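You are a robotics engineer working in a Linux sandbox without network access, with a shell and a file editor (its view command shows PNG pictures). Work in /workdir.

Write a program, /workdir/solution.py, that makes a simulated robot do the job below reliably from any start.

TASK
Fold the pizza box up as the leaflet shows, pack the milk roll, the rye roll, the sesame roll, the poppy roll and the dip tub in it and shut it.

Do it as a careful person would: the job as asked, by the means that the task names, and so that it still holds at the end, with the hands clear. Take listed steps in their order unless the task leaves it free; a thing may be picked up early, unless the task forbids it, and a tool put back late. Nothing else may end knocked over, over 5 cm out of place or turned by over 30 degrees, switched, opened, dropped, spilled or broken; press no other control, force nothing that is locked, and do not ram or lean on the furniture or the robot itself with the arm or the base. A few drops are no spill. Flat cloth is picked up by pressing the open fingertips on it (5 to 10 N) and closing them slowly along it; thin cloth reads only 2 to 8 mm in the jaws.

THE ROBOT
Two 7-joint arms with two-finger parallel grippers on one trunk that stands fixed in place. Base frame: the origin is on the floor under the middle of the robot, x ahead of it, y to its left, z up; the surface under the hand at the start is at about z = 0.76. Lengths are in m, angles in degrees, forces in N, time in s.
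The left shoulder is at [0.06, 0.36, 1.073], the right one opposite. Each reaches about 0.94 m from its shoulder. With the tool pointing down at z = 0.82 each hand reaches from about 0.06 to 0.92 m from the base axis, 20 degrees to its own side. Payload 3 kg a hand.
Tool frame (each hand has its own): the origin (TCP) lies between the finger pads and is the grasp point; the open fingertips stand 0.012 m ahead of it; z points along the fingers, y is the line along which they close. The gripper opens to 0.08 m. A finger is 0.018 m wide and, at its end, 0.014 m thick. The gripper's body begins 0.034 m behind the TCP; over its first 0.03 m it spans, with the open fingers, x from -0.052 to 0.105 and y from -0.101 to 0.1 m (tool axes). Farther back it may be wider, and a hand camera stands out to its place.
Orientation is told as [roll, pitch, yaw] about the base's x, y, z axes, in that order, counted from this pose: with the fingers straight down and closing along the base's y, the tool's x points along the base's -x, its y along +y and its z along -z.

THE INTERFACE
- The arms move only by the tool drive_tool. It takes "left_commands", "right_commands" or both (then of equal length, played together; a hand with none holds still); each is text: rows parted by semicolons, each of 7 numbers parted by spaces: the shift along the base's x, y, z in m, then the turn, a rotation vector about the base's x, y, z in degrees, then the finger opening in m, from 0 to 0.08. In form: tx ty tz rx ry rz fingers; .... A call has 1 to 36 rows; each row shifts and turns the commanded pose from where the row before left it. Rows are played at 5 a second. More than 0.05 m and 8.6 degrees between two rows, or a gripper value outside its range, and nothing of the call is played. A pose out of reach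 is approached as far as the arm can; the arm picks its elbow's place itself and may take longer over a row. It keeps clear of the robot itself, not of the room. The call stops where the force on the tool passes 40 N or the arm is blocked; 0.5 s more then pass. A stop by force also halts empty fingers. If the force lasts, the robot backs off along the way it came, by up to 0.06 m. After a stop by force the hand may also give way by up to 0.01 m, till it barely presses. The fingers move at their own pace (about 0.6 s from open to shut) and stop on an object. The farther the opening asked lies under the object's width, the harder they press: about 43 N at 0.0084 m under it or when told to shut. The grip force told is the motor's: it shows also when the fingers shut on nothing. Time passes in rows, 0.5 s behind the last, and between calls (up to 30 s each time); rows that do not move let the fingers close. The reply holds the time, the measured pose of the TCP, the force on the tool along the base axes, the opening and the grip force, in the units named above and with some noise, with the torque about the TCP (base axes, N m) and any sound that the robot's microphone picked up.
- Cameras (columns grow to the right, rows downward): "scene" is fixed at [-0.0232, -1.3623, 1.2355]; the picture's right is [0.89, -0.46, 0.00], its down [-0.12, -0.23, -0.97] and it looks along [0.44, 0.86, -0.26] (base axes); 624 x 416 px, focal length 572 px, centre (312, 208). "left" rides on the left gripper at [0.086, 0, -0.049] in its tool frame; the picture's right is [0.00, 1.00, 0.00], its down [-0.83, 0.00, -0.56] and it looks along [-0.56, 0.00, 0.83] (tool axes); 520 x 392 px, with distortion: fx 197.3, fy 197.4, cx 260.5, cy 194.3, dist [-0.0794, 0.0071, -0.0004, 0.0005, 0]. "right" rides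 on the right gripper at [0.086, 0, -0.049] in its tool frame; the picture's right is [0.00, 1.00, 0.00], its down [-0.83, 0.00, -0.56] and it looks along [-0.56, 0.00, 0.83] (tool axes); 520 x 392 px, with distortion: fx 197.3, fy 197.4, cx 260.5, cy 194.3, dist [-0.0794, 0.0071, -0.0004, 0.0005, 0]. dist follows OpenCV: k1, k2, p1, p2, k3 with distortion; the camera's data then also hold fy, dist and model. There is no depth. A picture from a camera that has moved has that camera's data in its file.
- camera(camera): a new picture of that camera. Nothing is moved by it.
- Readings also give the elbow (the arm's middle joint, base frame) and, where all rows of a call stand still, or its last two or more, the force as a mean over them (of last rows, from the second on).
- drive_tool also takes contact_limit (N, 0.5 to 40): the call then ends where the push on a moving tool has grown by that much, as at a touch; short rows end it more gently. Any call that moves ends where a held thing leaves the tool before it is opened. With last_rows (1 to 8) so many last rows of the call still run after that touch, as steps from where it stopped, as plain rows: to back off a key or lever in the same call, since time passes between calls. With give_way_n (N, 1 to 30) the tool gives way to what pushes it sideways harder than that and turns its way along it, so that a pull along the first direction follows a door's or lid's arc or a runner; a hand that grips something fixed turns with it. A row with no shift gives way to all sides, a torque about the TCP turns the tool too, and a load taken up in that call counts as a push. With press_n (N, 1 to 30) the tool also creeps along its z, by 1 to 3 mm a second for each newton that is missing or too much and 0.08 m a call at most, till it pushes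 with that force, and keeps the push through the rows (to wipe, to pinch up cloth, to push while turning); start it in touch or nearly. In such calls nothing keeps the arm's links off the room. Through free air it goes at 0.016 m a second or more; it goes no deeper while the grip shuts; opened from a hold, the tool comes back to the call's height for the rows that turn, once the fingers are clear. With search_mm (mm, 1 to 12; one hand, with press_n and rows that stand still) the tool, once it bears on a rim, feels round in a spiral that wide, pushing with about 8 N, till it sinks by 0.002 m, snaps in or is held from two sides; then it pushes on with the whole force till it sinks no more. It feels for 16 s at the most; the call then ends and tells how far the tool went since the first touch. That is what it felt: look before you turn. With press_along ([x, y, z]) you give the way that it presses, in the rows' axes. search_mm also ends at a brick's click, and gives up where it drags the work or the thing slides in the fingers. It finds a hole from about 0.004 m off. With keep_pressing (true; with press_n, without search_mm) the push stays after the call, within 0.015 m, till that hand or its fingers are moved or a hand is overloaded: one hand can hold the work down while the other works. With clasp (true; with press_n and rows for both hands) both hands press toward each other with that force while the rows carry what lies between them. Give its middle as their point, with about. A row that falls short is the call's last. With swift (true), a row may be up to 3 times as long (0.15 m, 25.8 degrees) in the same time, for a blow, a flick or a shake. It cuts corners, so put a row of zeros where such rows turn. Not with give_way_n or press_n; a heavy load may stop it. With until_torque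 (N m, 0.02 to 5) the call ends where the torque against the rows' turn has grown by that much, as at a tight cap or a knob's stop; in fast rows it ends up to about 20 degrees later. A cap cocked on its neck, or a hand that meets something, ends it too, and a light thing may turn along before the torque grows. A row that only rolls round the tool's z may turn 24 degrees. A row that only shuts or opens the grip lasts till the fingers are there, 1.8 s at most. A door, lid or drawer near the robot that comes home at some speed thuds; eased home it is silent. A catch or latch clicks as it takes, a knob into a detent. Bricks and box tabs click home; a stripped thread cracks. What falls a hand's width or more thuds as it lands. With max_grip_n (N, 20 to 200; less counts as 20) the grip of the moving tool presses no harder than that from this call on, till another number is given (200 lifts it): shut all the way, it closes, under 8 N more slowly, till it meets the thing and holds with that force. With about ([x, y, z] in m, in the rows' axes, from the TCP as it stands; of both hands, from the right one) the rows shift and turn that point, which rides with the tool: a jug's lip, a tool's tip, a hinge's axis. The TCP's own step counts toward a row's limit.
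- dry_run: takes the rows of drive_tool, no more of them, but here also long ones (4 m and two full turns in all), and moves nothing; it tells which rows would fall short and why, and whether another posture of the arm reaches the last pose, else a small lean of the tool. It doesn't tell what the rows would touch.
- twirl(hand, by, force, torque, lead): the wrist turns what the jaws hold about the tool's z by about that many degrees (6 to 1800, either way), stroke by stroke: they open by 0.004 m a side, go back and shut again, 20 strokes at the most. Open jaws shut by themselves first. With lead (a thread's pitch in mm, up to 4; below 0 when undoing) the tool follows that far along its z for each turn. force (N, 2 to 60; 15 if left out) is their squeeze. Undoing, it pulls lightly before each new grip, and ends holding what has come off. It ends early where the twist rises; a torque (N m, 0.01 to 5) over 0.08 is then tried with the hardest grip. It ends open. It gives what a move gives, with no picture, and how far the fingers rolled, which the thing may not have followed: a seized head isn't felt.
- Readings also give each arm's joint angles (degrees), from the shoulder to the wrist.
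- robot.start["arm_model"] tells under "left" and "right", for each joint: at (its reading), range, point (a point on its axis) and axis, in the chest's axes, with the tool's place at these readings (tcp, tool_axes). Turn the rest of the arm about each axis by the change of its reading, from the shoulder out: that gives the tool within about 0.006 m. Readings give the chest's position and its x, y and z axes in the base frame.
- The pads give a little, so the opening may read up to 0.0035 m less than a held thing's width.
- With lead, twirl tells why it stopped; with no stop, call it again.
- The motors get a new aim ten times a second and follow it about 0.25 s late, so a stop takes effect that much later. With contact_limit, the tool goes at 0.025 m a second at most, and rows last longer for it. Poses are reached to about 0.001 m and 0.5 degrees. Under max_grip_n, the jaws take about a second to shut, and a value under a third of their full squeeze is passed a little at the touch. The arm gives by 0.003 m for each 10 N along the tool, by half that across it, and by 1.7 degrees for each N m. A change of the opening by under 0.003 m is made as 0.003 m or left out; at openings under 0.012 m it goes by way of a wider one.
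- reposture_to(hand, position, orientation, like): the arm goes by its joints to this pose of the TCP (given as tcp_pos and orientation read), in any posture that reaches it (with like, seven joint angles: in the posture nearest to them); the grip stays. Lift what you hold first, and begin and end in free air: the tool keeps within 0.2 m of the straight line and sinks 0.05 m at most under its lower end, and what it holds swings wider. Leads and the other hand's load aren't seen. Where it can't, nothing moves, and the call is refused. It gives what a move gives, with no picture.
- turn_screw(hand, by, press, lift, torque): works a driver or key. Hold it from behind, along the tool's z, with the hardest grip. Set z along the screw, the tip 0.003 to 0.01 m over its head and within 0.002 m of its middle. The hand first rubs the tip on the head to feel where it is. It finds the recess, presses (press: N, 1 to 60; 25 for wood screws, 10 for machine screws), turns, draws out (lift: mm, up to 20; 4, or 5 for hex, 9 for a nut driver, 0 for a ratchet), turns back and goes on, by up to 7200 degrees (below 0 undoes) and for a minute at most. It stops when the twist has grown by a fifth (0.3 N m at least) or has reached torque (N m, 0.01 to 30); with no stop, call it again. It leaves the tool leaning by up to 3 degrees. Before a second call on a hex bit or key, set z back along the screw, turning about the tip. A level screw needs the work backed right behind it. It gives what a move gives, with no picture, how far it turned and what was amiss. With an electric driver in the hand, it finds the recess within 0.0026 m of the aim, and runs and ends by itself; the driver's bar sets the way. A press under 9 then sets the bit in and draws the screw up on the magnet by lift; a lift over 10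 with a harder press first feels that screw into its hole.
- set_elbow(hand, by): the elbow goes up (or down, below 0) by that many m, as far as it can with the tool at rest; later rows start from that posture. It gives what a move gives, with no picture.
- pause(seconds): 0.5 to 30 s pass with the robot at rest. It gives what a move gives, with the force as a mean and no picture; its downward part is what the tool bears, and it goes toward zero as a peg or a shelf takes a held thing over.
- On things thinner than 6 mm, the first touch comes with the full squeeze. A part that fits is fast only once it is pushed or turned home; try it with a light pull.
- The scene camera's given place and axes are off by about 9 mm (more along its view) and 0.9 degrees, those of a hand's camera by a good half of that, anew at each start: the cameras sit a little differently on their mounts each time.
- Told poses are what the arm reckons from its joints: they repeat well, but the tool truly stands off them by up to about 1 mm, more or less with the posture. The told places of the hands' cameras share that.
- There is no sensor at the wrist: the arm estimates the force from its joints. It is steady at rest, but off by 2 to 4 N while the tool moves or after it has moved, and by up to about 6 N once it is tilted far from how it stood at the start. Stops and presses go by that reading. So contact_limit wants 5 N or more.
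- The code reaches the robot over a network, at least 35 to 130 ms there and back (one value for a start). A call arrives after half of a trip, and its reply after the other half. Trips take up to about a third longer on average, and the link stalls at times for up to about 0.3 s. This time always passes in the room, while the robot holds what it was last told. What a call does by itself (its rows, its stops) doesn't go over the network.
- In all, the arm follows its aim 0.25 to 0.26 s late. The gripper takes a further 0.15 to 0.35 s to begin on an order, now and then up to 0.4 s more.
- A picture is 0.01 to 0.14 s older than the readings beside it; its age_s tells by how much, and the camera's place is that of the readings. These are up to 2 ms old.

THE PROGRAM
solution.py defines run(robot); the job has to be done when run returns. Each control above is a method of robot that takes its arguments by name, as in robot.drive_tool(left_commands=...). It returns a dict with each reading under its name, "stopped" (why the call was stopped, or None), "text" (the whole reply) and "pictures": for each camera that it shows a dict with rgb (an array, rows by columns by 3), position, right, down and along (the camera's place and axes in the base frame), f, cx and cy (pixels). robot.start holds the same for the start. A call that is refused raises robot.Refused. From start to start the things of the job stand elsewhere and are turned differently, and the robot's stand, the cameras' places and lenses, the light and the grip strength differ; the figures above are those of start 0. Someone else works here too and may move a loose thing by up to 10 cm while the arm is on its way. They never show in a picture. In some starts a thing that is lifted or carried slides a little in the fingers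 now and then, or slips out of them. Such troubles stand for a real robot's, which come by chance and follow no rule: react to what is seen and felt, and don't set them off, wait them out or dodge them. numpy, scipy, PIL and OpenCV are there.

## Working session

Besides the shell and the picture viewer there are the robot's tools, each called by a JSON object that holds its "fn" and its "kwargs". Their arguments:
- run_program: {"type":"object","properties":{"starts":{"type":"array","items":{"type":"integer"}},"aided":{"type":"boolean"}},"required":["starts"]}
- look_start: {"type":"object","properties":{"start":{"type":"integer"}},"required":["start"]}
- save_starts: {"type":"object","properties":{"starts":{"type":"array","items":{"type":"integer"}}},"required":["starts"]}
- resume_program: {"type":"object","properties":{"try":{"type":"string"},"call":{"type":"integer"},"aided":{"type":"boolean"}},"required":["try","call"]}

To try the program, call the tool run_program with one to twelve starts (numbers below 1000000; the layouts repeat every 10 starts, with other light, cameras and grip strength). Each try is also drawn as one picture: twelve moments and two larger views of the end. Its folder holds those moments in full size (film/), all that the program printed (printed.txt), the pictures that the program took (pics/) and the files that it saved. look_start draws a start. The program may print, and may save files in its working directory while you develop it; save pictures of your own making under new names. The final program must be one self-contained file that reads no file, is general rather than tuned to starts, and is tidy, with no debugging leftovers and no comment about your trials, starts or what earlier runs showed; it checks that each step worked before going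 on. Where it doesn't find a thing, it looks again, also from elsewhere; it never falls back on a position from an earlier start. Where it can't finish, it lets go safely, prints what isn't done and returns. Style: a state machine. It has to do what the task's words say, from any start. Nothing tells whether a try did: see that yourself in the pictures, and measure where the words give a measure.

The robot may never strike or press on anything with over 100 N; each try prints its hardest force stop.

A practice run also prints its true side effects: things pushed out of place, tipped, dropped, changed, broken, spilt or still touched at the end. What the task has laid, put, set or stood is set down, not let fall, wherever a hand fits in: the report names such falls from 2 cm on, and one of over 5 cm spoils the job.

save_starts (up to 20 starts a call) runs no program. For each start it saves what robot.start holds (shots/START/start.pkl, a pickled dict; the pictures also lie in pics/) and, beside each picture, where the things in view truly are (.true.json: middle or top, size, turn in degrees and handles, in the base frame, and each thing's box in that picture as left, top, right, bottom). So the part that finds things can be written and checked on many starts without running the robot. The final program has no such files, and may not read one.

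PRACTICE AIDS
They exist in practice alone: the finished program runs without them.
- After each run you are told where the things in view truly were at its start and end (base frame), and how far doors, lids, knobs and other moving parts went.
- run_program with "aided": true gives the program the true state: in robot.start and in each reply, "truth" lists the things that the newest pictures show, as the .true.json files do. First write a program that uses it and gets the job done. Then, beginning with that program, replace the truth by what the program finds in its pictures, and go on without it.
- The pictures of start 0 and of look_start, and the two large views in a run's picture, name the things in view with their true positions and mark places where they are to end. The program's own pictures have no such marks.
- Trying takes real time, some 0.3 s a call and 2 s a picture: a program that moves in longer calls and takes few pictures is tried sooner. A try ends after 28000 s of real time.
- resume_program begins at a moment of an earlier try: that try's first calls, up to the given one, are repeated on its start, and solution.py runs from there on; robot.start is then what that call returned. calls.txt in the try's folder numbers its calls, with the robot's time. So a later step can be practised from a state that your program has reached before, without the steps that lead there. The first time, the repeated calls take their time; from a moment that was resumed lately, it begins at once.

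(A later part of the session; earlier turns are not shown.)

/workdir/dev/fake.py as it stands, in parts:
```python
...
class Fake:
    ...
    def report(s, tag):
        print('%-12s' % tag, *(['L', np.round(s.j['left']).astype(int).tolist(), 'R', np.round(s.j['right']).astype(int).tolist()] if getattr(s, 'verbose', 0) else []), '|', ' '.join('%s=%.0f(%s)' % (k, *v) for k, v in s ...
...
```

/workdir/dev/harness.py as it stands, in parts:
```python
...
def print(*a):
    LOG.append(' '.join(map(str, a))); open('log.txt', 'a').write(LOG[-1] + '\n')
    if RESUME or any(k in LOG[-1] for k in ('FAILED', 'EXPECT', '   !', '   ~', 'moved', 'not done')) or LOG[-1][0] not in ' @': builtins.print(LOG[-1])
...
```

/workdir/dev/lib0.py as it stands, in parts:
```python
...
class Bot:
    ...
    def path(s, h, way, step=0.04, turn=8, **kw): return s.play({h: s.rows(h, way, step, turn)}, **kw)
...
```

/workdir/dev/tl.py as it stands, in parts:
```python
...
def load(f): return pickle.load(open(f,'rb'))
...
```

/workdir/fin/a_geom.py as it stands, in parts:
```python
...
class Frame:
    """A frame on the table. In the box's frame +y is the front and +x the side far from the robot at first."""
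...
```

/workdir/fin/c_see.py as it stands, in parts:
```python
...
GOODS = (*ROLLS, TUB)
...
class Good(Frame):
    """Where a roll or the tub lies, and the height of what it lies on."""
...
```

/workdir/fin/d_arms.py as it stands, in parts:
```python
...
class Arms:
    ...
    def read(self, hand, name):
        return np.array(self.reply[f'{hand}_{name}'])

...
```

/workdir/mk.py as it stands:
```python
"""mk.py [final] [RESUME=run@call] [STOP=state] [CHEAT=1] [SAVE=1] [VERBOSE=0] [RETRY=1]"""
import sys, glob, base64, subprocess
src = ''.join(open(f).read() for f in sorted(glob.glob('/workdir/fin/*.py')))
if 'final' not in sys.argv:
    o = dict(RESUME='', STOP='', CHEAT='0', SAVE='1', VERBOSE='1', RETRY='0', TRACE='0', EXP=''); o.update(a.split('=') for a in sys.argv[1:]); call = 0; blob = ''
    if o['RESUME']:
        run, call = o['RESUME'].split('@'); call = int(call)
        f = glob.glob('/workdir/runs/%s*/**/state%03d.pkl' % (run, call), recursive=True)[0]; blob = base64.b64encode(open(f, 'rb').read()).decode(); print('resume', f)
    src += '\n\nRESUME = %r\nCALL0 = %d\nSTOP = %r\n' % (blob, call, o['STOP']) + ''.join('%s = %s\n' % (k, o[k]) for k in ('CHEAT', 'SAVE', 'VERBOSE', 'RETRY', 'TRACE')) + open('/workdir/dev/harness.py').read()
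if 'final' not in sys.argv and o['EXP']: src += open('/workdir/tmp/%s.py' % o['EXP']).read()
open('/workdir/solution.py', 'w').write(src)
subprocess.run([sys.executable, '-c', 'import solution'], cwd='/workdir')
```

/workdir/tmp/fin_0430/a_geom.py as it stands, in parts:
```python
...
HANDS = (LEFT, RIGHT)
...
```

```bash
cd /workdir; cat dev/harness.py dev/dry.py dev/dry_stubs.py dev/fake.py; cat tmp/ed.py; nproc
```

```text
# ================================================================ development harness
import pickle, base64, time, traceback
TRUE_NAMES = {'right side': ('side', NEAR), 'left side': ('side', FAR), 'right lid wing': ('wing', NEAR), 'left lid wing': ('wing', FAR), 'lid flap': 'flap',
              'right front ear': ('ear', NEAR, FRONT), 'right back ear': ('ear', NEAR, BACK), 'left front ear': ('ear', FAR, FRONT), 'left back ear': ('ear', FAR, BACK)}
PIV = {'right side': (-.0915, 0), 'left side': (.0915, 0), 'front wall': (0, .0965), 'back wall': (0, -.0965)}
def short(k):
    return ''.join(w[0] for w in k.split()) if isinstance(k, str) and ' ' in k else k if isinstance(k, str) else k[0][0] + 'nf'[k[1] > 0] + ('BF'[k[2] > 0] if len(k) > 2 else '')
def true_box(T):
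    T = {k.replace('pizza box ', ''): t for k, t in T.items()}
    bends = {TRUE_NAMES.get(k, k): t['now'] for k, t in T.items() if 'now' in t}
    t = T.get('pizza box')
    if not t: return None, bends
    th = wrap(t['yaw'] - 180)
    A = np.array([(0, 0)] + [PIV[k] for k in PIV if k in T], float); B = np.array([t['centre'][:2]] + [T[k]['pivot'][:2] for k in PIV if k in T]); a, c = A - A.mean(0), B - B.mean(0)
    if len(A) > 2: th = 0.4 * th + 0.6 * np.degrees(np.arctan2((a[:, 0] * c[:, 1] - a[:, 1] * c[:, 0]).sum(), (a * c).sum()))
    return Frame(*(B.mean(0) - turn((0, 0, 1), th)[:2, :2] @ A.mean(0)), th), bends
class Spy:
    def __init__(s, robot): s.r, s.T, s.n, s.start, s.Refused = robot, {}, CALL0, robot.start, robot.Refused; s.peak = 0
    def __getattr__(s, name):
        def call(**kw):
            r = getattr(s.r, name)(**kw); s.n += 1
            if name == 'camera': s.T.update({t['name']: t for t in r.get('truth', [])})
            else: s.T = {}
            if r.get('stopped'): print('   -' if 'left the tool' in r['stopped'] and s.job.state in ('grasp', 'exp') else '   !', s.n, s.job.state, r['stopped'][:90])
            for l in r['text'].split('\n'):
                if 'out of reach' in l: print('   !', s.n, l[:200])
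                if l.startswith('heard') and 'click' not in l: print('   ~', s.n, l[:80])
            return r
        return call
class Dev(Job):
    def view(self, hand):
        v = Job.view(self, hand)
        if SAVE and hand == LEFT and self.state in ('survey_goods', 'find_good', 'grasp', 'stow', 'tuck_flap'):
            pickle.dump({'view': (v.hand, v.picture, v.spheres, v.mount.copy()), 'true': {k: t for k, t in self.robot.T.items() if k in GOODS}, 'box': self.box and vars(self.box), 'edge': self.edge, 'state': self.state, 'good': self.good, 'packed': list(self.packed), 'hand': (self.arms.aim[LEFT].p, self.arms.aim[LEFT].yaw)}, open('goods%03d.pkl' % self.robot.n, 'wb'))
        return v
    def calibrate(self, hand, views): self.logged(lambda: Job.calibrate(self, hand, views), views, [], True)
    def locate(self, views): self.logged(lambda: Job.locate(self, views), views, self.creases)
    def logged(self, call, views, creases, calibrate=False):
        before = (self.box, dict(self.bends)); error = None
        try: call()
        except Failed as e: error = e
        F, bends = true_box(self.robot.T); ag = '%d/%d' % agreement(views, self.box, self.bends)
        if SAVE: pickle.dump({'views': [(v.hand, v.picture, v.spheres, v.mount.copy()) for v in views], 'before': (vars(before[0]), before[1]), 'creases': list(creases), 'true': F and vars(F), 'bends': bends, 'state': self.state}, open('look%03d.pkl' % self.robot.n, 'wb'))
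        if F:
            e = F.local(self.box.origin) * 1000
            print('   look %d (%.3f %.3f %.1f) err %.1f %.1f %.1f %s |' % (self.robot.n, F.x, F.y, F.angle, e[0], e[1], self.box.angle - F.angle, ag), ' '.join('%s %.0f/%s' % (short(k), self.bends.get(k, 0), '%.0f' % bends[k] if k in bends else '?') for k in creases))
            if CHEAT == 1 and not calibrate: self.box = F; self.bends.update(bends); error = None
        else: print('   look %d (%.3f %.3f %.1f) %s |' % (self.robot.n, self.box.x, self.box.y, self.box.angle, ag), ' '.join('%s %.0f' % (short(k), self.bends.get(k, 0)) for k in creases))
        if error: raise error
    def detect(self, view, low, high):
        R = Job.detect(self, view, low, high); found = R.get(self.good)
        t = self.robot.T.get(self.good); true = t and Good(*t['centre'][:2], t['yaw'], round(t['foot_top_z'][0] - TABLE_Z, 4))
        if true and self.good in self.goods and self.state == 'grasp' and np.linalg.norm(true.origin - self.goods[self.good].origin) > 0.02: print('   moved', self.good, np.round((true.origin - self.goods[self.good].origin)[:2] * 1000), true.floor, 'hand z', round(self.arms.aim[LEFT].p[2] - 0.772, 3))
        if true: print('   see', self.robot.n, self.good, found and '%s yaw %.0f floor %.3f/%.3f' % (np.round((found.origin - true.origin)[:2] * 1000), wrap(4 * (found.angle - true.angle)) / 4, found.floor, true.floor), 'lies %s tilt %.0f' % (np.round((self.box.local(true.origin)[:2] - SPOTS[self.good][:2]) * 1000), t['tilt']) if abs(self.box.local(true.origin)[1]) < .09 else '')
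        else: print('   see', self.robot.n, self.good, bool(found), len(R))
        return R
    def feels_good(self):
        r = Job.feels_good(self); print('   feel', self.arms.aim[LEFT].width, self.arms.read(LEFT, 'gripper_width'), self.arms.read(LEFT, 'finger_force'), r); return r
    def peek(self, tag, cameras=('scene', LEFT)):
        if not VERBOSE: return
        if self.state == 'stow':
            self.view(LEFT); t = self.robot.T.get(self.good); a = self.arms.aim[LEFT]
            return print('   peek', self.robot.n, tag, t and np.round(a.axes.T @ (t['centre'] - a.p) * 1000), t and t['tilt'], self.arms.read(LEFT, 'gripper_width'), self.arms.read(LEFT, 'finger_force'))
        for c in cameras: self.robot.camera(camera=c)
        F, b = true_box(self.robot.T); print('   peek', self.robot.n, tag, F and np.round(self.box.local(F.origin)[:2] * 1000), F and round(F.angle - self.box.angle, 1), ' '.join('%s %.0f' % (short(k), b[k]) for k in ['back wall', 'lid', 'flap'] + WINGS if k in b), np.round(self.arms.read(LEFT, 'contact_force')), np.round(self.arms.read(RIGHT, 'contact_force')))
    def step(self, state):
        self.state = state.__name__
        pickle.dump({'state': self.state, 'job': {k: v for k, v in vars(self).items() if k not in ('robot', 'arms', 'box', 'goods')}, 'goods': {k: (g.x, g.y, g.angle, g.floor) for k, g in self.goods.items()}, 'grips': self.arms.grips, 'box': self.box and (self.box.x, self.box.y, self.box.angle),
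                     'aim': {h: (p.p, p.lean, p.yaw, p.width) for h, p in self.arms.aim.items()}, 'holds': self.arms.holds, 'reply': {k: v for k, v in self.arms.reply.items() if k not in ('pictures', 'truth')}}, open('state%03d.pkl' % self.robot.n, 'wb'))
        print('@%d %s' % (self.robot.n, self.state))
        if self.state == STOP: return None
        if VERBOSE and self.state in ('flap', 'square_wings', 'turn_back'): self.peek('enter', ['scene'])
        try: return state()
        except Failed as e:
            if RETRY: raise
            print('   FAILED', e); return None
import builtins
LOG = []
def print(*a):
    LOG.append(' '.join(map(str, a))); open('log.txt', 'a').write(LOG[-1] + '\n')
    if RESUME or any(k in LOG[-1] for k in ('FAILED', 'EXPECT', '   !', '   ~', 'moved', 'not done')) or LOG[-1][0] not in ' @': builtins.print(LOG[-1])
def run(robot):
    spy = Spy(robot)
    if RESUME:
        S = pickle.loads(base64.b64decode(RESUME)); spy.start = S['reply']; job = Dev(spy); vars(job).update(S['job']); job.box = S['box'] and Frame(*S['box'])
        job.arms.aim = {h: Pose(*p) for h, p in S['aim'].items()}; job.arms.holds = S['holds']; job.arms.grips = S.get('grips', set()); job.goods = {k: Good(*g) for k, g in S.get('goods', {}).items()}; state = getattr(job, S['state'])
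    else: job = Dev(spy); state = job.survey
    spy.job = job
    if 'exp' in globals(): job.state = 'exp'; return exp(job)
    if TRACE:
        play = job.arms.play
        def traced(hands, path):
            done = 0
            for i in range(0, len(path), TRACE):
                done += play(hands, path[i:i + TRACE])
                if job.arms.reply['stopped']: break
                job.peek('%s %d/%d w %.4f %.4f' % (''.join(h[0] for h in hands), done, len(path), *[job.arms.read(h, 'gripper_width') for h in HANDS]), ('scene', LEFT))
            return done
        job.arms.play = traced
    job.work(state)
"""Kinematic dry run of the job on the layouts."""
import sys, glob, io, contextlib; sys.path.insert(0, '/workdir/dev')
import fake, kin, pickle
exec(''.join(open(f).read() for f in sorted(glob.glob('/workdir/fin/*.py'))))
LAY = [(.604,-.255,2,.4,.03),(.627,-.153,-15,.4,.11),(.549,-.22,23,.35,.085),(.608,-.288,9,.4,.062),(.563,-.32,16,.4,-.012),(.717,-.247,4,.5,.09),(.552,-.187,-30,.35,.14),(.586,-.151,9.3,.4,.129),(.614,-.148,5,.4,.132),(.676,-.15,15,.5,.117)]
class Dry(Job):
    def view(self, hand): return None
    def locate(self, views, creases=(), calibrate=()):
        for h in calibrate: self.mounts[h][0] = 1e-9
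class F(fake.Fake):
    def reply(s, text=''): return fake.Fake.reply(s, 'click')
exec(open('/workdir/dev/dry_stubs.py').read())
import os
exec(os.environ.get('SET', ''))
for i in map(int, sys.argv[1]):
    x, y, th, edge, item_y = LAY[i]; s = pickle.load(open(f'/workdir/shots/{i}/start.pkl', 'rb'))
    r = F(edge, {h: s[h + '_joint angles'] for h in HANDS}); r.trace = os.environ.get('TRACE', ''); r.verbose = len(sys.argv) > 2; job = Dry(r); state = job.survey; print('== layout', i)
    while state:
        name = state.__name__; state = state(); o = io.StringIO()
        with contextlib.redirect_stdout(o): r.report(name)
        if len(sys.argv) > 2 or not o.getvalue().strip().endswith('|'): print(o.getvalue().strip())
search_box = lambda *a, **k: Frame(x, y, th)
fit_box = lambda v, f, a, *r, **k: (f, a)
agreement = lambda *a, **k: (999, 999)
find_table_edge = lambda *a: edge
find_goods = lambda *a: {k: vec(edge + 0.1, item_y) for k in GOODS}
def _detect(self, view, reach):
    if self.good not in self.goods:
        k = GOODS.index(self.good); self.goods[self.good] = Good(edge + (0.07, 0.09, 0.17, 0.18, 0.27)[k], item_y + (0.085, 0, 0.1, 0.02, 0)[k], (13, 38, 63, 88, 0)[k], 0.008 * (k < 4))
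    return self.goods[self.good]
Dry.detect = _detect
_reply = F.reply
def _reply2(s, text=''):
    r = _reply(s, text); r['left_finger_force'] = 3; return r
F.reply = _reply2
"""Kinematic stand-in for the robot: min-norm IK, reports joint margins and clearances."""
import numpy as np, pickle
from scipy.spatial.transform import Rotation as Rot
import kin
R0 = np.diag([-1.0, 1.0, -1.0])
class Fake:
    class Refused(Exception): pass
    def __init__(s, edge, j=None, bias=0.0):
        s.edge = edge; s.j = j or {'left': np.array([9.6, -17.9, 8.9, 125.2, 2.9, 72.4, 17.3]), 'right': np.array([2.0, -7.1, 3.3, 129.8, 0.5, 57.3, 4.9])}
        s.j = {h: np.array(v, float) for h, v in s.j.items()}
        s.w = {'left': 0.08, 'right': 0.08}; s.t = 0; s.bias = bias; s.cmd = {h: kin.frames(h, s.j[h])[7].copy() for h in s.j}; s.reset(); s.start = s.reply()
    def where(s):
        import sys
        f = sys._getframe(); out = []
        while f:
            if type(f.f_locals.get('self')).__name__ == 'Dry' and f.f_code.co_name not in ('view_from',): out.append('%s+%d' % (f.f_code.co_name, f.f_lineno - f.f_code.co_firstlineno))
            f = f.f_back
        return ' ' + '<'.join(out[:2])
    def reset(s): s.worst = {}
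    def note(s, k, v, what=''):
        if k not in s.worst or v < s.worst[k][0]: s.worst[k] = (v, what + s.where())
    def report(s, tag):
        print('%-12s' % tag, *(['L', np.round(s.j['left']).astype(int).tolist(), 'R', np.round(s.j['right']).astype(int).tolist()] if getattr(s, 'verbose', 0) else []), '|', ' '.join('%s=%.0f(%s)' % (k, *v) for k, v in s.worst.items() if v[0] < {'m': 8, 'g': 20, 'e': -1.5, 't': 20}[k[0]])); s.reset()
    def reply(s, text=''):
        r = {'stopped': None, 'text': text, 'time_s': s.t}
        for h in s.j:
            Fs = kin.frames(h, s.j[h]); T = Fs[7]
            r.update({h + '_tcp_pos': T[:3, 3].copy(), h + '_orientation': Rot.from_matrix(T[:3, :3] @ R0).as_euler('xyz', degrees=True), h + '_contact_force': [0, 0, 0], h + '_ft_torque': [0, 0, 0], h + '_gripper_width': max(s.w[h], 0.0027), h + '_finger_force': 0, h + '_joint angles': np.round(s.j[h], 1).tolist(), h + '_elbow': Fs[3][:3, 3]})
        return r
    def survey(s, hands):
        S = {h: kin.spheres(h, s.j[h], s.w[h]) for h in s.j}
        g = kin.gap(S['left'], S['right']); s.note('gap', g[0] * 1000, g[1] + '/' + g[2])
        for h in hands:
            m = np.minimum(s.j[h] - kin.LO, kin.HI - s.j[h]); m[3] = min(kin.HI[3] - s.j[h][3], s.j[h][3] - 27 + 10); s.note('m' + h[0], m.min(), 'j%d' % (m.argmin() + 1))
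            g = kin.selfgap(S[h]); s.note('gself' + h[0], g[0] * 1000, g[2])
            C, r, n = S[h]; keep = np.array([k not in ('base', 'shoulder', 'finger') for k in n]); arm = np.array([k not in ('base', 'shoulder', 'finger', 'hand', 'cam', 'box', 'stalk') for k in n])
            d = np.hypot((s.edge - C[:, 0]).clip(0), (C[:, 2] - 0.76).clip(0)) - r + 0.022 * ~arm; d[~keep] = 9; s.note('table' + h[0], d.min() * 1000, n[d.argmin()])
            d = np.hypot((C[:, 0] - 0.18).clip(0), (C[:, 2] - 0.74).clip(0)) - r; d[~keep] = 9; s.note('tplate' + h[0], d.min() * 1000, n[d.argmin()])
    def drive_tool(s, left_commands=None, right_commands=None, **kw):
        rows = {h: np.array([[float(x) for x in r.split()] for r in c.split(';')]) for h, c in (('left', left_commands), ('right', right_commands)) if c}
        for i in range(len(next(iter(rows.values())))):
            for h, R in rows.items():
                r = R[i]; assert np.linalg.norm(r[:3]) <= 0.05 and np.linalg.norm(r[3:6]) <= 8.6 and 0 <= r[6] <= 0.08, r
                T = s.cmd[h]; T[:3, 3] += r[:3]; T[:3, :3] = Rot.from_rotvec(r[3:6], degrees=True).as_matrix() @ T[:3, :3]; s.w[h] = r[6]
                s.j[h], a, b = kin.ik(h, T[:3, 3], T[:3, :3], s.j[h], it=25, bias=s.bias); s.note('err' + h[0], -max(a * 1000, b))
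            s.t += 0.2; s.survey(rows)
        if getattr(s, 'trace', '') and s.trace in s.where(): print('    ', s.where(), *[(h[0], np.round(s.j[h]).astype(int).tolist()) for h in rows])
        s.t += 0.6; return s.reply()
    def pause(s, seconds): s.t += seconds; return s.reply()
    def reposture_to(s, hand, position, orientation, like=None):
        R = Rot.from_euler('xyz', orientation, degrees=True).as_matrix() @ R0
        s.j[hand], a, b = kin.ik(hand, np.array(position), R, np.clip(like, kin.LO, kin.HI), it=100, bias=0); s.note('err' + hand[0], -max(a * 1000, b))
        s.cmd[hand] = kin.frames(hand, s.j[hand])[7].copy(); s.t += 3; return s.reply()
    def set_elbow(s, hand, by):
        T = s.cmd[hand]; z = lambda j: kin.frames(hand, j)[3][2, 3]; goal = z(s.j[hand]) + by
        for _ in range(200):
            j = s.j[hand]; n = np.linalg.svd(kin.jac(hand, kin.frames(hand, j)))[2][-1]
            c = min((kin.ik(hand, T[:3, 3], T[:3, :3], j + g * n, it=8, bias=0)[0] for g in (-1, 1)), key=lambda q: abs(z(q) - goal))
            if abs(z(c) - goal) >= abs(z(j) - goal): break
            s.j[hand] = c
        s.t += 2; return s.reply()
def sub(f, a, b, n=1):
    f='/workdir/'+f; s=open(f).read(); assert s.count(a)>=1, (f,a); open(f,'w').write(s.replace(a,b) if n==0 else s.replace(a,b,n))
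def cut(f, start, end, new):
    f='/workdir/'+f; s=open(f).read(); i=s.index(start); k=s.index(end,i+1) if end else len(s); open(f,'w').write(s[:i]+new+s[k:])
2
```

```bash
cd /workdir; cat > dev/dry.py <<'EOF'
"""Kinematic dry run of the job on the layouts."""
import sys, glob, io, contextlib; sys.path.insert(0, '/workdir/dev')
import fake, kin, pickle
exec(''.join(open(f).read() for f in sorted(glob.glob('/workdir/fin/*.py'))))
LAY = [(.604,-.255,2,.4,.03),(.627,-.153,-15,.4,.11),(.549,-.22,23,.35,.085),(.608,-.288,9,.4,.062),(.563,-.32,16,.4,-.012),(.717,-.247,4,.5,.09),(.552,-.187,-30,.35,.14),(.586,-.151,9.3,.4,.129),(.614,-.148,5,.4,.132),(.676,-.15,15,.5,.117)]
class V:
    rgb = None
    def sample(s, *a): return np.ones((1, 11, 3))
    def project(s, p): return np.zeros((11, 2))
class Dry(Job):
    def view(self, hand): return V()
    def locate(self, views): pass
    def calibrate(self, hand, views): self.mounts[hand][0] = 1e-9
class F(fake.Fake):
    def reply(s, text=''): return fake.Fake.reply(s, 'click')
exec(open('/workdir/dev/dry_stubs.py').read())
import os
exec(os.environ.get('SET', ''))
for i in map(int, sys.argv[1]):
    x, y, th, edge, item_y = LAY[i]; s = pickle.load(open(f'/workdir/shots/{i}/start.pkl', 'rb'))
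    r = F(edge, {h: s[h + '_joint angles'] for h in HANDS}); r.trace = os.environ.get('TRACE', ''); r.verbose = len(sys.argv) > 2; job = Dry(r); state = job.survey; print('== layout', i)
    while state:
        name = state.__name__; state = state(); o = io.StringIO()
        with contextlib.redirect_stdout(o): r.report(name)
        if len(sys.argv) > 2 or not o.getvalue().strip().endswith('|'): print(o.getvalue().strip())
    print('time', r.t)
EOF
cat > dev/dry_stubs.py <<'EOF'
search_box = lambda *a, **k: Frame(x, y, th)
fit_box = lambda v, f, a, *r, **k: (f, a)
agreement = lambda *a, **k: (999, 999)
find_table_edge = lambda *a: edge
def _detect(self, view, low, high):
    if self.goods: return dict(self.goods)
    return {name: Good(edge + (0.07, 0.09, 0.17, 0.18, 0.27)[k], item_y + (0.085, 0, 0.1, 0.02, 0)[k], (13, 38, 63, 88, 0)[k], 0.008 * (k < 4)) for k, name in enumerate(GOODS)}
Dry.detect = _detect
_reply = F.reply
def _reply2(s, text=''):
    r = _reply(s, text); r['left_finger_force'] = 3
    for h in HANDS: r[h + '_gripper_width'] = max(r[h + '_gripper_width'], 0.005)
    return r
F.reply = _reply2
EOF
time (python dev/dry.py 01234 > tmp/d1.txt 2>&1 & python dev/dry.py 56789 > tmp/d2.txt 2>&1; wait); cat tmp/d1.txt tmp/d2.txt | cut -c1-220
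```

```text
== layout 0
inner_wall   | gap=-3(hand/hand inner_wall+27)
lock_tabs    | gap=7(hand/hand look+7<lock_tabs+21)
wings        | gap=15(hand/hand wings+19)
time 688.9000000000134
== layout 1
inner_wall   | gap=-3(hand/hand inner_wall+27)
lock_tabs    | gap=7(hand/hand look+7<lock_tabs+21)
flap         | ml=8(j4 flap+11)
wings        | gap=15(hand/hand wings+17)
time 700.9000000000156
== layout 2
inner_wall   | gap=-3(hand/hand inner_wall+27)
lock_tabs    | gap=7(hand/hand look+7<lock_tabs+21)
flap         | ml=8(j4 flap+11)
wings        | gap=15(hand/hand wings+17)
time 704.1000000000157
== layout 3
inner_wall   | gap=-3(hand/hand inner_wall+27)
lock_tabs    | gap=7(hand/hand look+7<lock_tabs+21)
flap         | ml=8(j4 flap+11)
wings        | gap=15(hand/hand wings+17)
time 701.3000000000154
== layout 4
start_far_side | gap=6(link7/shoulder start_far_side+20)
inner_wall   | gap=-3(hand/hand inner_wall+27)
lock_tabs    | gap=7(hand/hand look+7<lock_tabs+21)
wings        | gap=15(hand/hand wings+17)
time 701.5000000000155
== layout 5
start_far_side | gap=20(hand/fore2 start_far_side+20)
inner_wall   | gap=-3(hand/hand inner_wall+27)
lock_tabs    | gap=7(hand/hand look+7<lock_tabs+21)
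flap         | ml=8(j4 flap+11)
wings        | gap=15(hand/hand wings+19)
time 691.1000000000139
== layout 6
inner_wall   | gap=-3(hand/hand inner_wall+27)
lock_tabs    | gap=7(hand/hand look+7<lock_tabs+21)
flap         | ml=8(j4 flap+11)
wings        | gap=15(hand/hand wings+17)
time 704.1000000000159
== layout 7
inner_wall   | gap=-3(hand/hand inner_wall+27)
lock_tabs    | gap=7(hand/hand look+7<lock_tabs+21)
flap         | ml=8(j4 flap+11)
wings        | gap=15(hand/hand wings+17)
time 699.9000000000157
== layout 8
inner_wall   | gap=-3(hand/hand inner_wall+27)
lock_tabs    | gap=7(hand/hand look+7<lock_tabs+21)
flap         | ml=8(j4 flap+11)
wings        | gap=15(hand/hand wings+17)
time 690.9000000000137
== layout 9
inner_wall   | gap=-3(hand/hand inner_wall+27)
lock_tabs    | gap=7(hand/hand look+7<lock_tabs+21)
flap         | ml=8(j4 flap+11)
wings        | gap=15(hand/hand wings+19)
time 700.7000000000157
real	0m37.778s
user	1m14.338s
sys	0m0.072s
```

```bash
cd /workdir; python mk.py RETRY=1; ls runs | tail -3
```

```text
053_start3
054_start3
055_start0
```

{"fn": "run_program", "kwargs": {"starts": [0,4,6,9], "aided": true}}

```text
start 0: the program ran to its end; ended at 799 s after 502 calls; force stops 0; side effects: roll box lid is still touched; picture: runs/056_start0/film.png
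truly, at the start (base frame, m): pizza box middle [0.604, -0.255, 0.761], turned -178.0 degrees; milk roll middle [0.475, 0.112, 0.782], turned -80.0 degrees; pizza box inside top [0.604, -0.256, 0.763], turned -178.0 degrees; rye roll middle [0.489, 0.03, 0.781], turned -55.0 degrees; sesame roll middle [0.56, 0.127, 0.781], turned -30.0 degrees; poppy roll middle [0.574, 0.044, 0.781], turned -5.0 degrees; dip tub middle [0.669, 0.04, 0.773], turned -88.0 degrees; pizza box back wall middle [0.608, -0.378, 0.761], turned to -0.0 degrees (shut 90.0, open 0.0); pizza box right side middle [0.486, -0.258, 0.761], turned to 0.0 degrees (shut 90.0, open 0.0); pizza box right back ear middle [0.49, -0.381, 0.761], turned to 0.0 degrees (shut 90.0, open 0.0); pizza box left side middle [0.722, -0.251, 0.761], turned to 0.0 degrees (shut 90.0, open 0.0); pizza box left back ear middle [0.726, -0.373, 0.761], turned to 0.0 degrees (shut 90.0, open 0.0); pizza box front wall middle [0.6, -0.131, 0.761], turned to -0.0 degrees (shut 90.0, open 0.0); pizza box lid middle [0.612, -0.496, 0.761], turned to 0.0 degrees (shut 90.0, open 0.0); pizza box right front ear middle [0.482, -0.136, 0.761], turned to -0.0 degrees (shut 90.0, open 0.0); pizza box right lid wing middle [0.504, -0.503, 0.761], turned to 0.0 degrees (shut 90.0, open 0.0)
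truly, at the end (base frame, m): pizza box middle [0.525, -0.157, 0.761], turned -179.0 degrees; poppy roll middle [0.495, -0.102, 0.776], turned -90.0 degrees; pizza box lid middle [0.526, -0.255, 0.891], turned to 55.3 degrees (shut 90.0, open 0.0); pizza box right lid wing middle [0.438, -0.235, 0.887], turned to 90.1 degrees (shut 90.0, open 0.0); pizza box back wall middle [0.526, -0.269, 0.783], turned to 53.6 degrees (shut 90.0, open 0.0); pizza box left lid wing middle [0.612, -0.233, 0.887], turned to 90.1 degrees (shut 90.0, open 0.0); pizza box right back ear middle [0.463, -0.252, 0.788], turned to 87.2 degrees (shut 90.0, open 0.0); pizza box lid flap middle [0.525, -0.206, 0.988], turned to 41.8 degrees (shut 90.0, open 0.0); pizza box right side middle [0.433, -0.158, 0.788], turned to 89.6 degrees (shut 90.0, open 0.0); pizza box left side middle [0.616, -0.156, 0.788], turned to 89.9 degrees (shut 90.0, open 0.0); pizza box wall top middle [0.524, -0.063, 0.815], turned to 85.9 degrees (shut 90.0, open 0.0); bread board middle [0.525, 0.078, 0.764], turned -80.0 degrees; pizza box front wall middle [0.524, -0.06, 0.788], turned to 89.5 degrees (shut 90.0, open 0.0); pizza box inner wall middle [0.524, -0.067, 0.789], turned to 93.3 degrees (shut 90.0, open 0.0); pizza box right front ear middle [0.461, -0.064, 0.788], turned to 89.6 degrees (shut 90.0, open 0.0); pizza box leaflet middle [0.829, 0.158, 0.893], turned -79.0 degrees
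truly, parts that move: pizza box back wall turns from 90 (shut) to 0 (open) degrees: -0 at the start, -0.8 to 90.5 on the way, 53.6 at the end; pizza box right side turns from 90 (shut) to 0 (open) degrees: 0 at the start, 0 to 155.5 on the way, 89.6 at the end; pizza box right back ear turns from 90 (shut) to 0 (open) degrees: 0 at the start, -60.6 to 162.3 on the way, 87.2 at the end; pizza box left side turns from 90 (shut) to 0 (open) degrees: 0 at the start, -0.1 to 156.8 on the way, 89.9 at the end; pizza box left back ear turns from 90 (shut) to 0 (open) degrees: 0 at the start, -55.9 to 162.4 on the way, 87.4 at the end; pizza box front wall turns from 90 (shut) to 0 (open) degrees: -0 at the start, -0.2 to 90.5 on the way, 89.5 at the end; pizza box lid turns from 90 (shut) to 0 (open) degrees: 0 at the start, -2.1 to 89 on the way, 55.3 at the end; pizza box right front ear turns from 90 (shut) to 0 (open) degrees: -0 at the start, -52.9 to 162.4 on the way, 89.6 at the end
   ! 167 inner_wall stopped in row 15 (left hand): the held thing left the tool; the commanded pose is now the
   moved poppy roll [ 85. 151.] 0.008 hand z 0.125
Not done: shutting the box

start 4: the program ran to its end; ended at 96 s after 57 calls; force stops 0; side effects: roll box right side is still touched; roll box left side is still touched; picture: runs/056_start4/film.png
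truly, at the start (base frame, m): pizza box middle [0.563, -0.32, 0.761], turned -164.0 degrees; milk roll middle [0.487, 0.072, 0.782], turned -90.0 degrees; pizza box inside top [0.564, -0.322, 0.763], turned -164.0 degrees; rye roll middle [0.487, -0.012, 0.781], turned -65.0 degrees; sesame roll middle [0.573, 0.072, 0.781], turned -40.0 degrees; poppy roll middle [0.573, -0.012, 0.781], turned -15.0 degrees; dip tub middle [0.666, -0.011, 0.773], turned -77.0 degrees; pizza box leaflet middle [0.83, 0.11, 0.893], turned -75.0 degrees; pizza box right side middle [0.449, -0.352, 0.761], turned to 0.0 degrees (shut 90.0, open 0.0); bread board middle [0.53, 0.03, 0.764], turned -90.0 degrees; pizza box right front ear middle [0.417, -0.234, 0.761], turned to -0.0 degrees (shut 90.0, open 0.0); pizza box right back ear middle [0.483, -0.47, 0.761], turned to 0.0 degrees (shut 90.0, open 0.0); pizza box front wall middle [0.53, -0.201, 0.761], turned to -0.0 degrees (shut 90.0, open 0.0); pizza box back wall middle [0.596, -0.439, 0.761], turned to -0.0 degrees (shut 90.0, open 0.0); pizza box wall top middle [0.522, -0.172, 0.761], turned to -0.0 degrees (shut 90.0, open 0.0); pizza box inner wall middle [0.514, -0.144, 0.761], turned to 0.0 degrees (shut 90.0, open 0.0)
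truly, at the end (base frame, m): pizza box middle [0.451, -0.324, 0.775], turned -178.0 degrees; milk roll middle [0.487, 0.072, 0.782], turned -90.0 degrees; pizza box inside top [0.451, -0.325, 0.777], turned -178.0 degrees; rye roll middle [0.487, -0.012, 0.781], turned -65.0 degrees; sesame roll middle [0.573, 0.072, 0.781], turned -40.0 degrees; poppy roll middle [0.573, -0.012, 0.781], turned -15.0 degrees; pizza box left side middle [0.568, -0.32, 0.761], turned to 8.5 degrees (shut 90.0, open 0.0); pizza box right front ear middle [0.331, -0.204, 0.795], turned to 0.0 degrees (shut 90.0, open 0.0); pizza box right side middle [0.334, -0.327, 0.795], turned to 3.4 degrees (shut 90.0, open 0.0); pizza box left back ear middle [0.571, -0.443, 0.762], turned to 0.9 degrees (shut 90.0, open 0.0); pizza box back wall middle [0.454, -0.447, 0.776], turned to 2.4 degrees (shut 90.0, open 0.0); pizza box left front ear middle [0.564, -0.198, 0.762], turned to 0.1 degrees (shut 90.0, open 0.0); pizza box front wall middle [0.447, -0.201, 0.776], turned to 0.3 degrees (shut 90.0, open 0.0); pizza box wall top middle [0.446, -0.171, 0.776], turned to -0.0 degrees (shut 90.0, open 0.0); pizza box inner wall middle [0.446, -0.141, 0.776], turned to -0.0 degrees (shut 90.0, open 0.0); pizza box right back ear middle [0.338, -0.449, 0.795], turned to 0.0 degrees (shut 90.0, open 0.0)
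truly, parts that move: pizza box right side turns from 90 (shut) to 0 (open) degrees: 0 at the start, 0 to 3.4 on the way, 3.4 at the end; pizza box right front ear turns from 90 (shut) to 0 (open) degrees: -0 at the start, -0 to -0 on the way, 0 at the end; pizza box right back ear turns from 90 (shut) to 0 (open) degrees: 0 at the start, 0 to 0 on the way, 0 at the end; pizza box front wall turns from 90 (shut) to 0 (open) degrees: -0 at the start, -0 to 0.3 on the way, 0.3 at the end; pizza box back wall turns from 90 (shut) to 0 (open) degrees: -0 at the start, -0 to 3.1 on the way, 2.4 at the end; pizza box wall top turns from 90 (shut) to 0 (open) degrees: -0 at the start, -0 to -0 on the way, -0 at the end; pizza box inner wall turns from 90 (shut) to 0 (open) degrees: 0 at the start, 0 to 0 on the way, -0 at the end; pizza box left side turns from 90 (shut) to 0 (open) degrees: 0 at the start, -0.1 to 9.8 on the way, 8.5 at the end
   ! 47 left hand out of reach, approached as far as the arm can: row 4 (row 4: the arm would meet the other arm; short by 0.003 m and 0.0 degrees)
start_far_side: out of reach
   ! 48 left hand out of reach, approached as far as the arm can: row 4 (row 4: the arm would meet the other arm; short by 0.035 m and 0.0 degrees)
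place_blank: out of reach
   ! 49 left hand out of reach, approached as far as the arm can: row 4 (row 4: the arm would meet the other arm; short by 0.035 m and 0.0 degrees)
place_blank: out of reach
   ! 50 left hand out of reach, approached as far as the arm can: row 4 (row 4: the arm would meet the other arm; short by 0.035 m and 0.0 degrees)
place_blank: out of reach
   ! 51 left hand out of reach, approached as far as the arm can: row 4 (row 4: the arm would meet the other arm; short by 0.035 m and 0.0 degrees)
place_blank: out of reach
   ! 52 left hand out of reach, approached as far as the arm can: row 4 (row 4: the arm would meet the other arm; short by 0.035 m and 0.0 degrees)
place_blank: out of reach
   ! 53 left hand out of reach, approached as far as the arm can: row 4 (row 4: the arm would meet the other arm; short by 0.035 m and 0.0 degrees)
place_blank: out of reach
   ! 54 left hand out of reach, approached as far as the arm can: row 4 (row 4: the arm would meet the other arm; short by 0.035 m and 0.0 degrees)
place_blank: out of reach
   ! 55 left hand out of reach, approached as far as the arm can: row 4 (row 4: the arm would meet the other arm; short by 0.035 m and 0.0 degrees)
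place_blank: out of reach
   ! 56 left hand out of reach, approached as far as the arm can: row 4 (row 4: the arm would meet the other arm; short by 0.035 m and 0.0 degrees)
place_blank: out of reach
   ! 57 left hand out of reach, approached as far as the arm can: row 4 (row 4: the arm would meet the other arm; short by 0.035 m and 0.0 degrees)
letting go: out of reach
Not done: folding the box, packing the milk roll, packing the rye roll, packing the sesame roll, packing the poppy roll, packing the dip tub, shutting the box

start 6: the program ran to its end; ended at 834 s after 504 calls; force stops 0; side effects: none; picture: runs/056_start6/film.png
truly, at the start (base frame, m): pizza box middle [0.552, -0.187, 0.761], turned 150.0 degrees; milk roll middle [0.435, 0.242, 0.782], turned -88.0 degrees; pizza box inside top [0.551, -0.189, 0.763], turned 150.0 degrees; rye roll middle [0.439, 0.158, 0.781], turned -63.0 degrees; sesame roll middle [0.521, 0.246, 0.781], turned -38.0 degrees; poppy roll middle [0.525, 0.162, 0.781], turned -13.0 degrees; dip tub middle [0.625, 0.14, 0.773], turned -90.0 degrees; pizza box leaflet middle [0.78, 0.26, 0.893], turned -75.0 degrees; bread board middle [0.48, 0.202, 0.764], turned -88.0 degrees; pizza box right side middle [0.449, -0.129, 0.761], turned to 0.0 degrees (shut 90.0, open 0.0); pizza box back wall middle [0.491, -0.295, 0.761], turned to -0.0 degrees (shut 90.0, open 0.0); pizza box front wall middle [0.613, -0.08, 0.761], turned to -0.0 degrees (shut 90.0, open 0.0); pizza box right back ear middle [0.389, -0.236, 0.761], turned to 0.0 degrees (shut 90.0, open 0.0); pizza box left side middle [0.655, -0.246, 0.761], turned to 0.0 degrees (shut 90.0, open 0.0); pizza box right front ear middle [0.51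, -0.023, 0.761], turned to -0.0 degrees (shut 90.0, open 0.0); pizza box wall top middle [0.628, -0.054, 0.761], turned to -0.0 degrees (shut 90.0, open 0.0)
truly, at the end (base frame, m): pizza box middle [0.508, -0.119, 0.761], turned -180.0 degrees; milk roll middle [0.457, -0.149, 0.777], turned 4.0 degrees; rye roll middle [0.537, -0.175, 0.776], turned 178.0 degrees; dip tub middle [0.509, -0.121, 0.776], turned -95.0 degrees; pizza box lid middle [0.509, -0.217, 0.891], turned to 55.8 degrees (shut 90.0, open 0.0); pizza box right lid wing middle [0.422, -0.197, 0.887], turned to 89.6 degrees (shut 90.0, open 0.0); pizza box back wall middle [0.509, -0.231, 0.783], turned to 53.4 degrees (shut 90.0, open 0.0); pizza box left lid wing middle [0.596, -0.196, 0.887], turned to 89.5 degrees (shut 90.0, open 0.0); pizza box right back ear middle [0.446, -0.214, 0.788], turned to 87.2 degrees (shut 90.0, open 0.0); pizza box left back ear middle [0.571, -0.213, 0.788], turned to 87.2 degrees (shut 90.0, open 0.0); pizza box lid flap middle [0.509, -0.168, 0.988], turned to 42.1 degrees (shut 90.0, open 0.0); pizza box right side middle [0.417, -0.119, 0.788], turned to 89.6 degrees (shut 90.0, open 0.0); pizza box left side middle [0.6, -0.119, 0.788], turned to 89.7 degrees (shut 90.0, open 0.0); pizza box wall top middle [0.508, -0.025, 0.815], turned to 84.1 degrees (shut 90.0, open 0.0); pizza box front wall middle [0.508, -0.022, 0.788], turned to 89.5 degrees (shut 90.0, open 0.0); pizza box inner wall middle [0.508, -0.029, 0.789], turned to 95.1 degrees (shut 90.0, open 0.0)
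truly, parts that move: pizza box right side turns from 90 (shut) to 0 (open) degrees: 0 at the start, 0 to 155.5 on the way, 89.6 at the end; pizza box back wall turns from 90 (shut) to 0 (open) degrees: -0 at the start, -1 to 90.5 on the way, 53.4 at the end; pizza box front wall turns from 90 (shut) to 0 (open) degrees: -0 at the start, -0.3 to 90.5 on the way, 89.5 at the end; pizza box right back ear turns from 90 (shut) to 0 (open) degrees: 0 at the start, -60.4 to 161.8 on the way, 87.2 at the end; pizza box left side turns from 90 (shut) to 0 (open) degrees: 0 at the start, -0.1 to 156.2 on the way, 89.7 at the end; pizza box right front ear turns from 90 (shut) to 0 (open) degrees: -0 at the start, -52.9 to 162.8 on the way, 89.6 at the end; pizza box wall top turns from 90 (shut) to 0 (open) degrees: -0 at the start, -0 to 97.6 on the way, 84.1 at the end; pizza box left back ear turns from 90 (shut) to 0 (open) degrees: 0 at the start, -54.9 to 162.9 on the way, 87.2 at the end
   ! 175 inner_wall stopped in row 2 (left hand): the held thing left the tool; the commanded pose is now the 
   moved poppy roll [ 54. 229.] 0.008 hand z 0.125
Not done: shutting the box

start 9: the program ran to its end; ended at 932 s after 558 calls; force stops 1, the hardest at 40 N; side effects: knot roll broken; roll box lid is still touched; picture: runs/056_start9/film.png
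truly, at the start (base frame, m): pizza box middle [0.676, -0.15, 0.761], turned -165.0 degrees; milk roll middle [0.584, 0.204, 0.782], turned -92.0 degrees; pizza box inside top [0.676, -0.152, 0.763], turned -165.0 degrees; rye roll middle [0.581, 0.12, 0.781], turned -67.0 degrees; sesame roll middle [0.67, 0.201, 0.781], turned -42.0 degrees; poppy roll middle [0.667, 0.117, 0.781], turned -17.0 degrees; dip tub middle [0.766, 0.132, 0.773], turned -91.0 degrees; pizza box right side middle [0.562, -0.182, 0.761], turned to 0.0 degrees (shut 90.0, open 0.0); pizza box right back ear middle [0.595, -0.3, 0.761], turned to 0.0 degrees (shut 90.0, open 0.0); pizza box back wall middle [0.709, -0.269, 0.761], turned to -0.0 degrees (shut 90.0, open 0.0); bread board middle [0.626, 0.161, 0.764], turned -92.0 degrees; pizza box right front ear middle [0.529, -0.063, 0.761], turned to -0.0 degrees (shut 90.0, open 0.0); pizza box right lid wing middle [0.637, -0.415, 0.761], turned to 0.0 degrees (shut 90.0, open 0.0); pizza box front wall middle [0.643, -0.031, 0.761], turned to -0.0 degrees (shut 90.0, open 0.0); pizza box lid middle [0.74, -0.383, 0.761], turned to 0.0 degrees (shut 90.0, open 0.0); pizza box left side middle [0.79, -0.119, 0.761], turned to 0.0 degrees (shut 90.0, open 0.0)
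truly, at the end (base frame, m): pizza box middle [0.621, -0.119, 0.761], turned 180.0 degrees; poppy roll middle [0.592, -0.063, 0.776], turned -89.0 degrees; pizza box lid middle [0.621, -0.217, 0.891], turned to 55.5 degrees (shut 90.0, open 0.0); pizza box right lid wing middle [0.534, -0.196, 0.887], turned to 90.8 degrees (shut 90.0, open 0.0); pizza box left lid wing middle [0.708, -0.197, 0.887], turned to 89.9 degrees (shut 90.0, open 0.0); pizza box back wall middle [0.621, -0.231, 0.783], turned to 53.3 degrees (shut 90.0, open 0.0); pizza box right back ear middle [0.558, -0.213, 0.788], turned to 87.2 degrees (shut 90.0, open 0.0); pizza box lid flap middle [0.621, -0.169, 0.988], turned to 41.1 degrees (shut 90.0, open 0.0); pizza box right side middle [0.529, -0.118, 0.788], turned to 89.7 degrees (shut 90.0, open 0.0); pizza box left side middle [0.713, -0.119, 0.788], turned to 89.8 degrees (shut 90.0, open 0.0); pizza box wall top middle [0.621, -0.025, 0.815], turned to 86.7 degrees (shut 90.0, open 0.0); bread board middle [0.626, 0.161, 0.764], turned -92.0 degrees; pizza box front wall middle [0.621, -0.022, 0.788], turned to 89.5 degrees (shut 90.0, open 0.0); pizza box inner wall middle [0.621, -0.029, 0.789], turned to 92.5 degrees (shut 90.0, open 0.0); pizza box right front ear middle [0.559, -0.025, 0.788], turned to 89.6 degrees (shut 90.0, open 0.0); pizza box leaflet middle [0.93, 0.26, 0.893], turned -75.0 degrees
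truly, parts that move: pizza box right side turns from 90 (shut) to 0 (open) degrees: 0 at the start, 0 to 155.3 on the way, 89.7 at the end; pizza box right back ear turns from 90 (shut) to 0 (open) degrees: 0 at the start, -59.8 to 162.1 on the way, 87.2 at the end; pizza box back wall turns from 90 (shut) to 0 (open) degrees: -0 at the start, -1.1 to 90.5 on the way, 53.3 at the end; pizza box right front ear turns from 90 (shut) to 0 (open) degrees: -0 at the start, -52.3 to 163.5 on the way, 89.6 at the end; pizza box right lid wing turns from 90 (shut) to 0 (open) degrees: 0 at the start, 0 to 172 on the way, 90.8 at the end; pizza box front wall turns from 90 (shut) to 0 (open) degrees: -0 at the start, -0.3 to 90.5 on the way, 89.5 at the end; pizza box lid turns from 90 (shut) to 0 (open) degrees: 0 at the start, -2.1 to 89 on the way, 55.5 at the end; pizza box left side turns from 90 (shut) to 0 (open) degrees: 0 at the start, -0.1 to 156.2 on the way, 89.8 at the end
   ! 176 inner_wall stopped in row 15 (left hand): the held thing left the tool; the commanded pose is now the
   ! 177 inner_wall stopped in row 2 (left hand): the held thing left the tool; the commanded pose is now the 
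   ! 233 wings stopped in row 33 (right hand): the force on the tool passed its limit at 40 N (the readin
wings: stopped in row 33 (right hand): the force on the tool passed its limit at 40 N (the readings are from after the stop)
wings: the left hand does not hold the card
   moved poppy roll [ 81. 185.] 0.008 hand z 0.125
Not done: shutting the box
```

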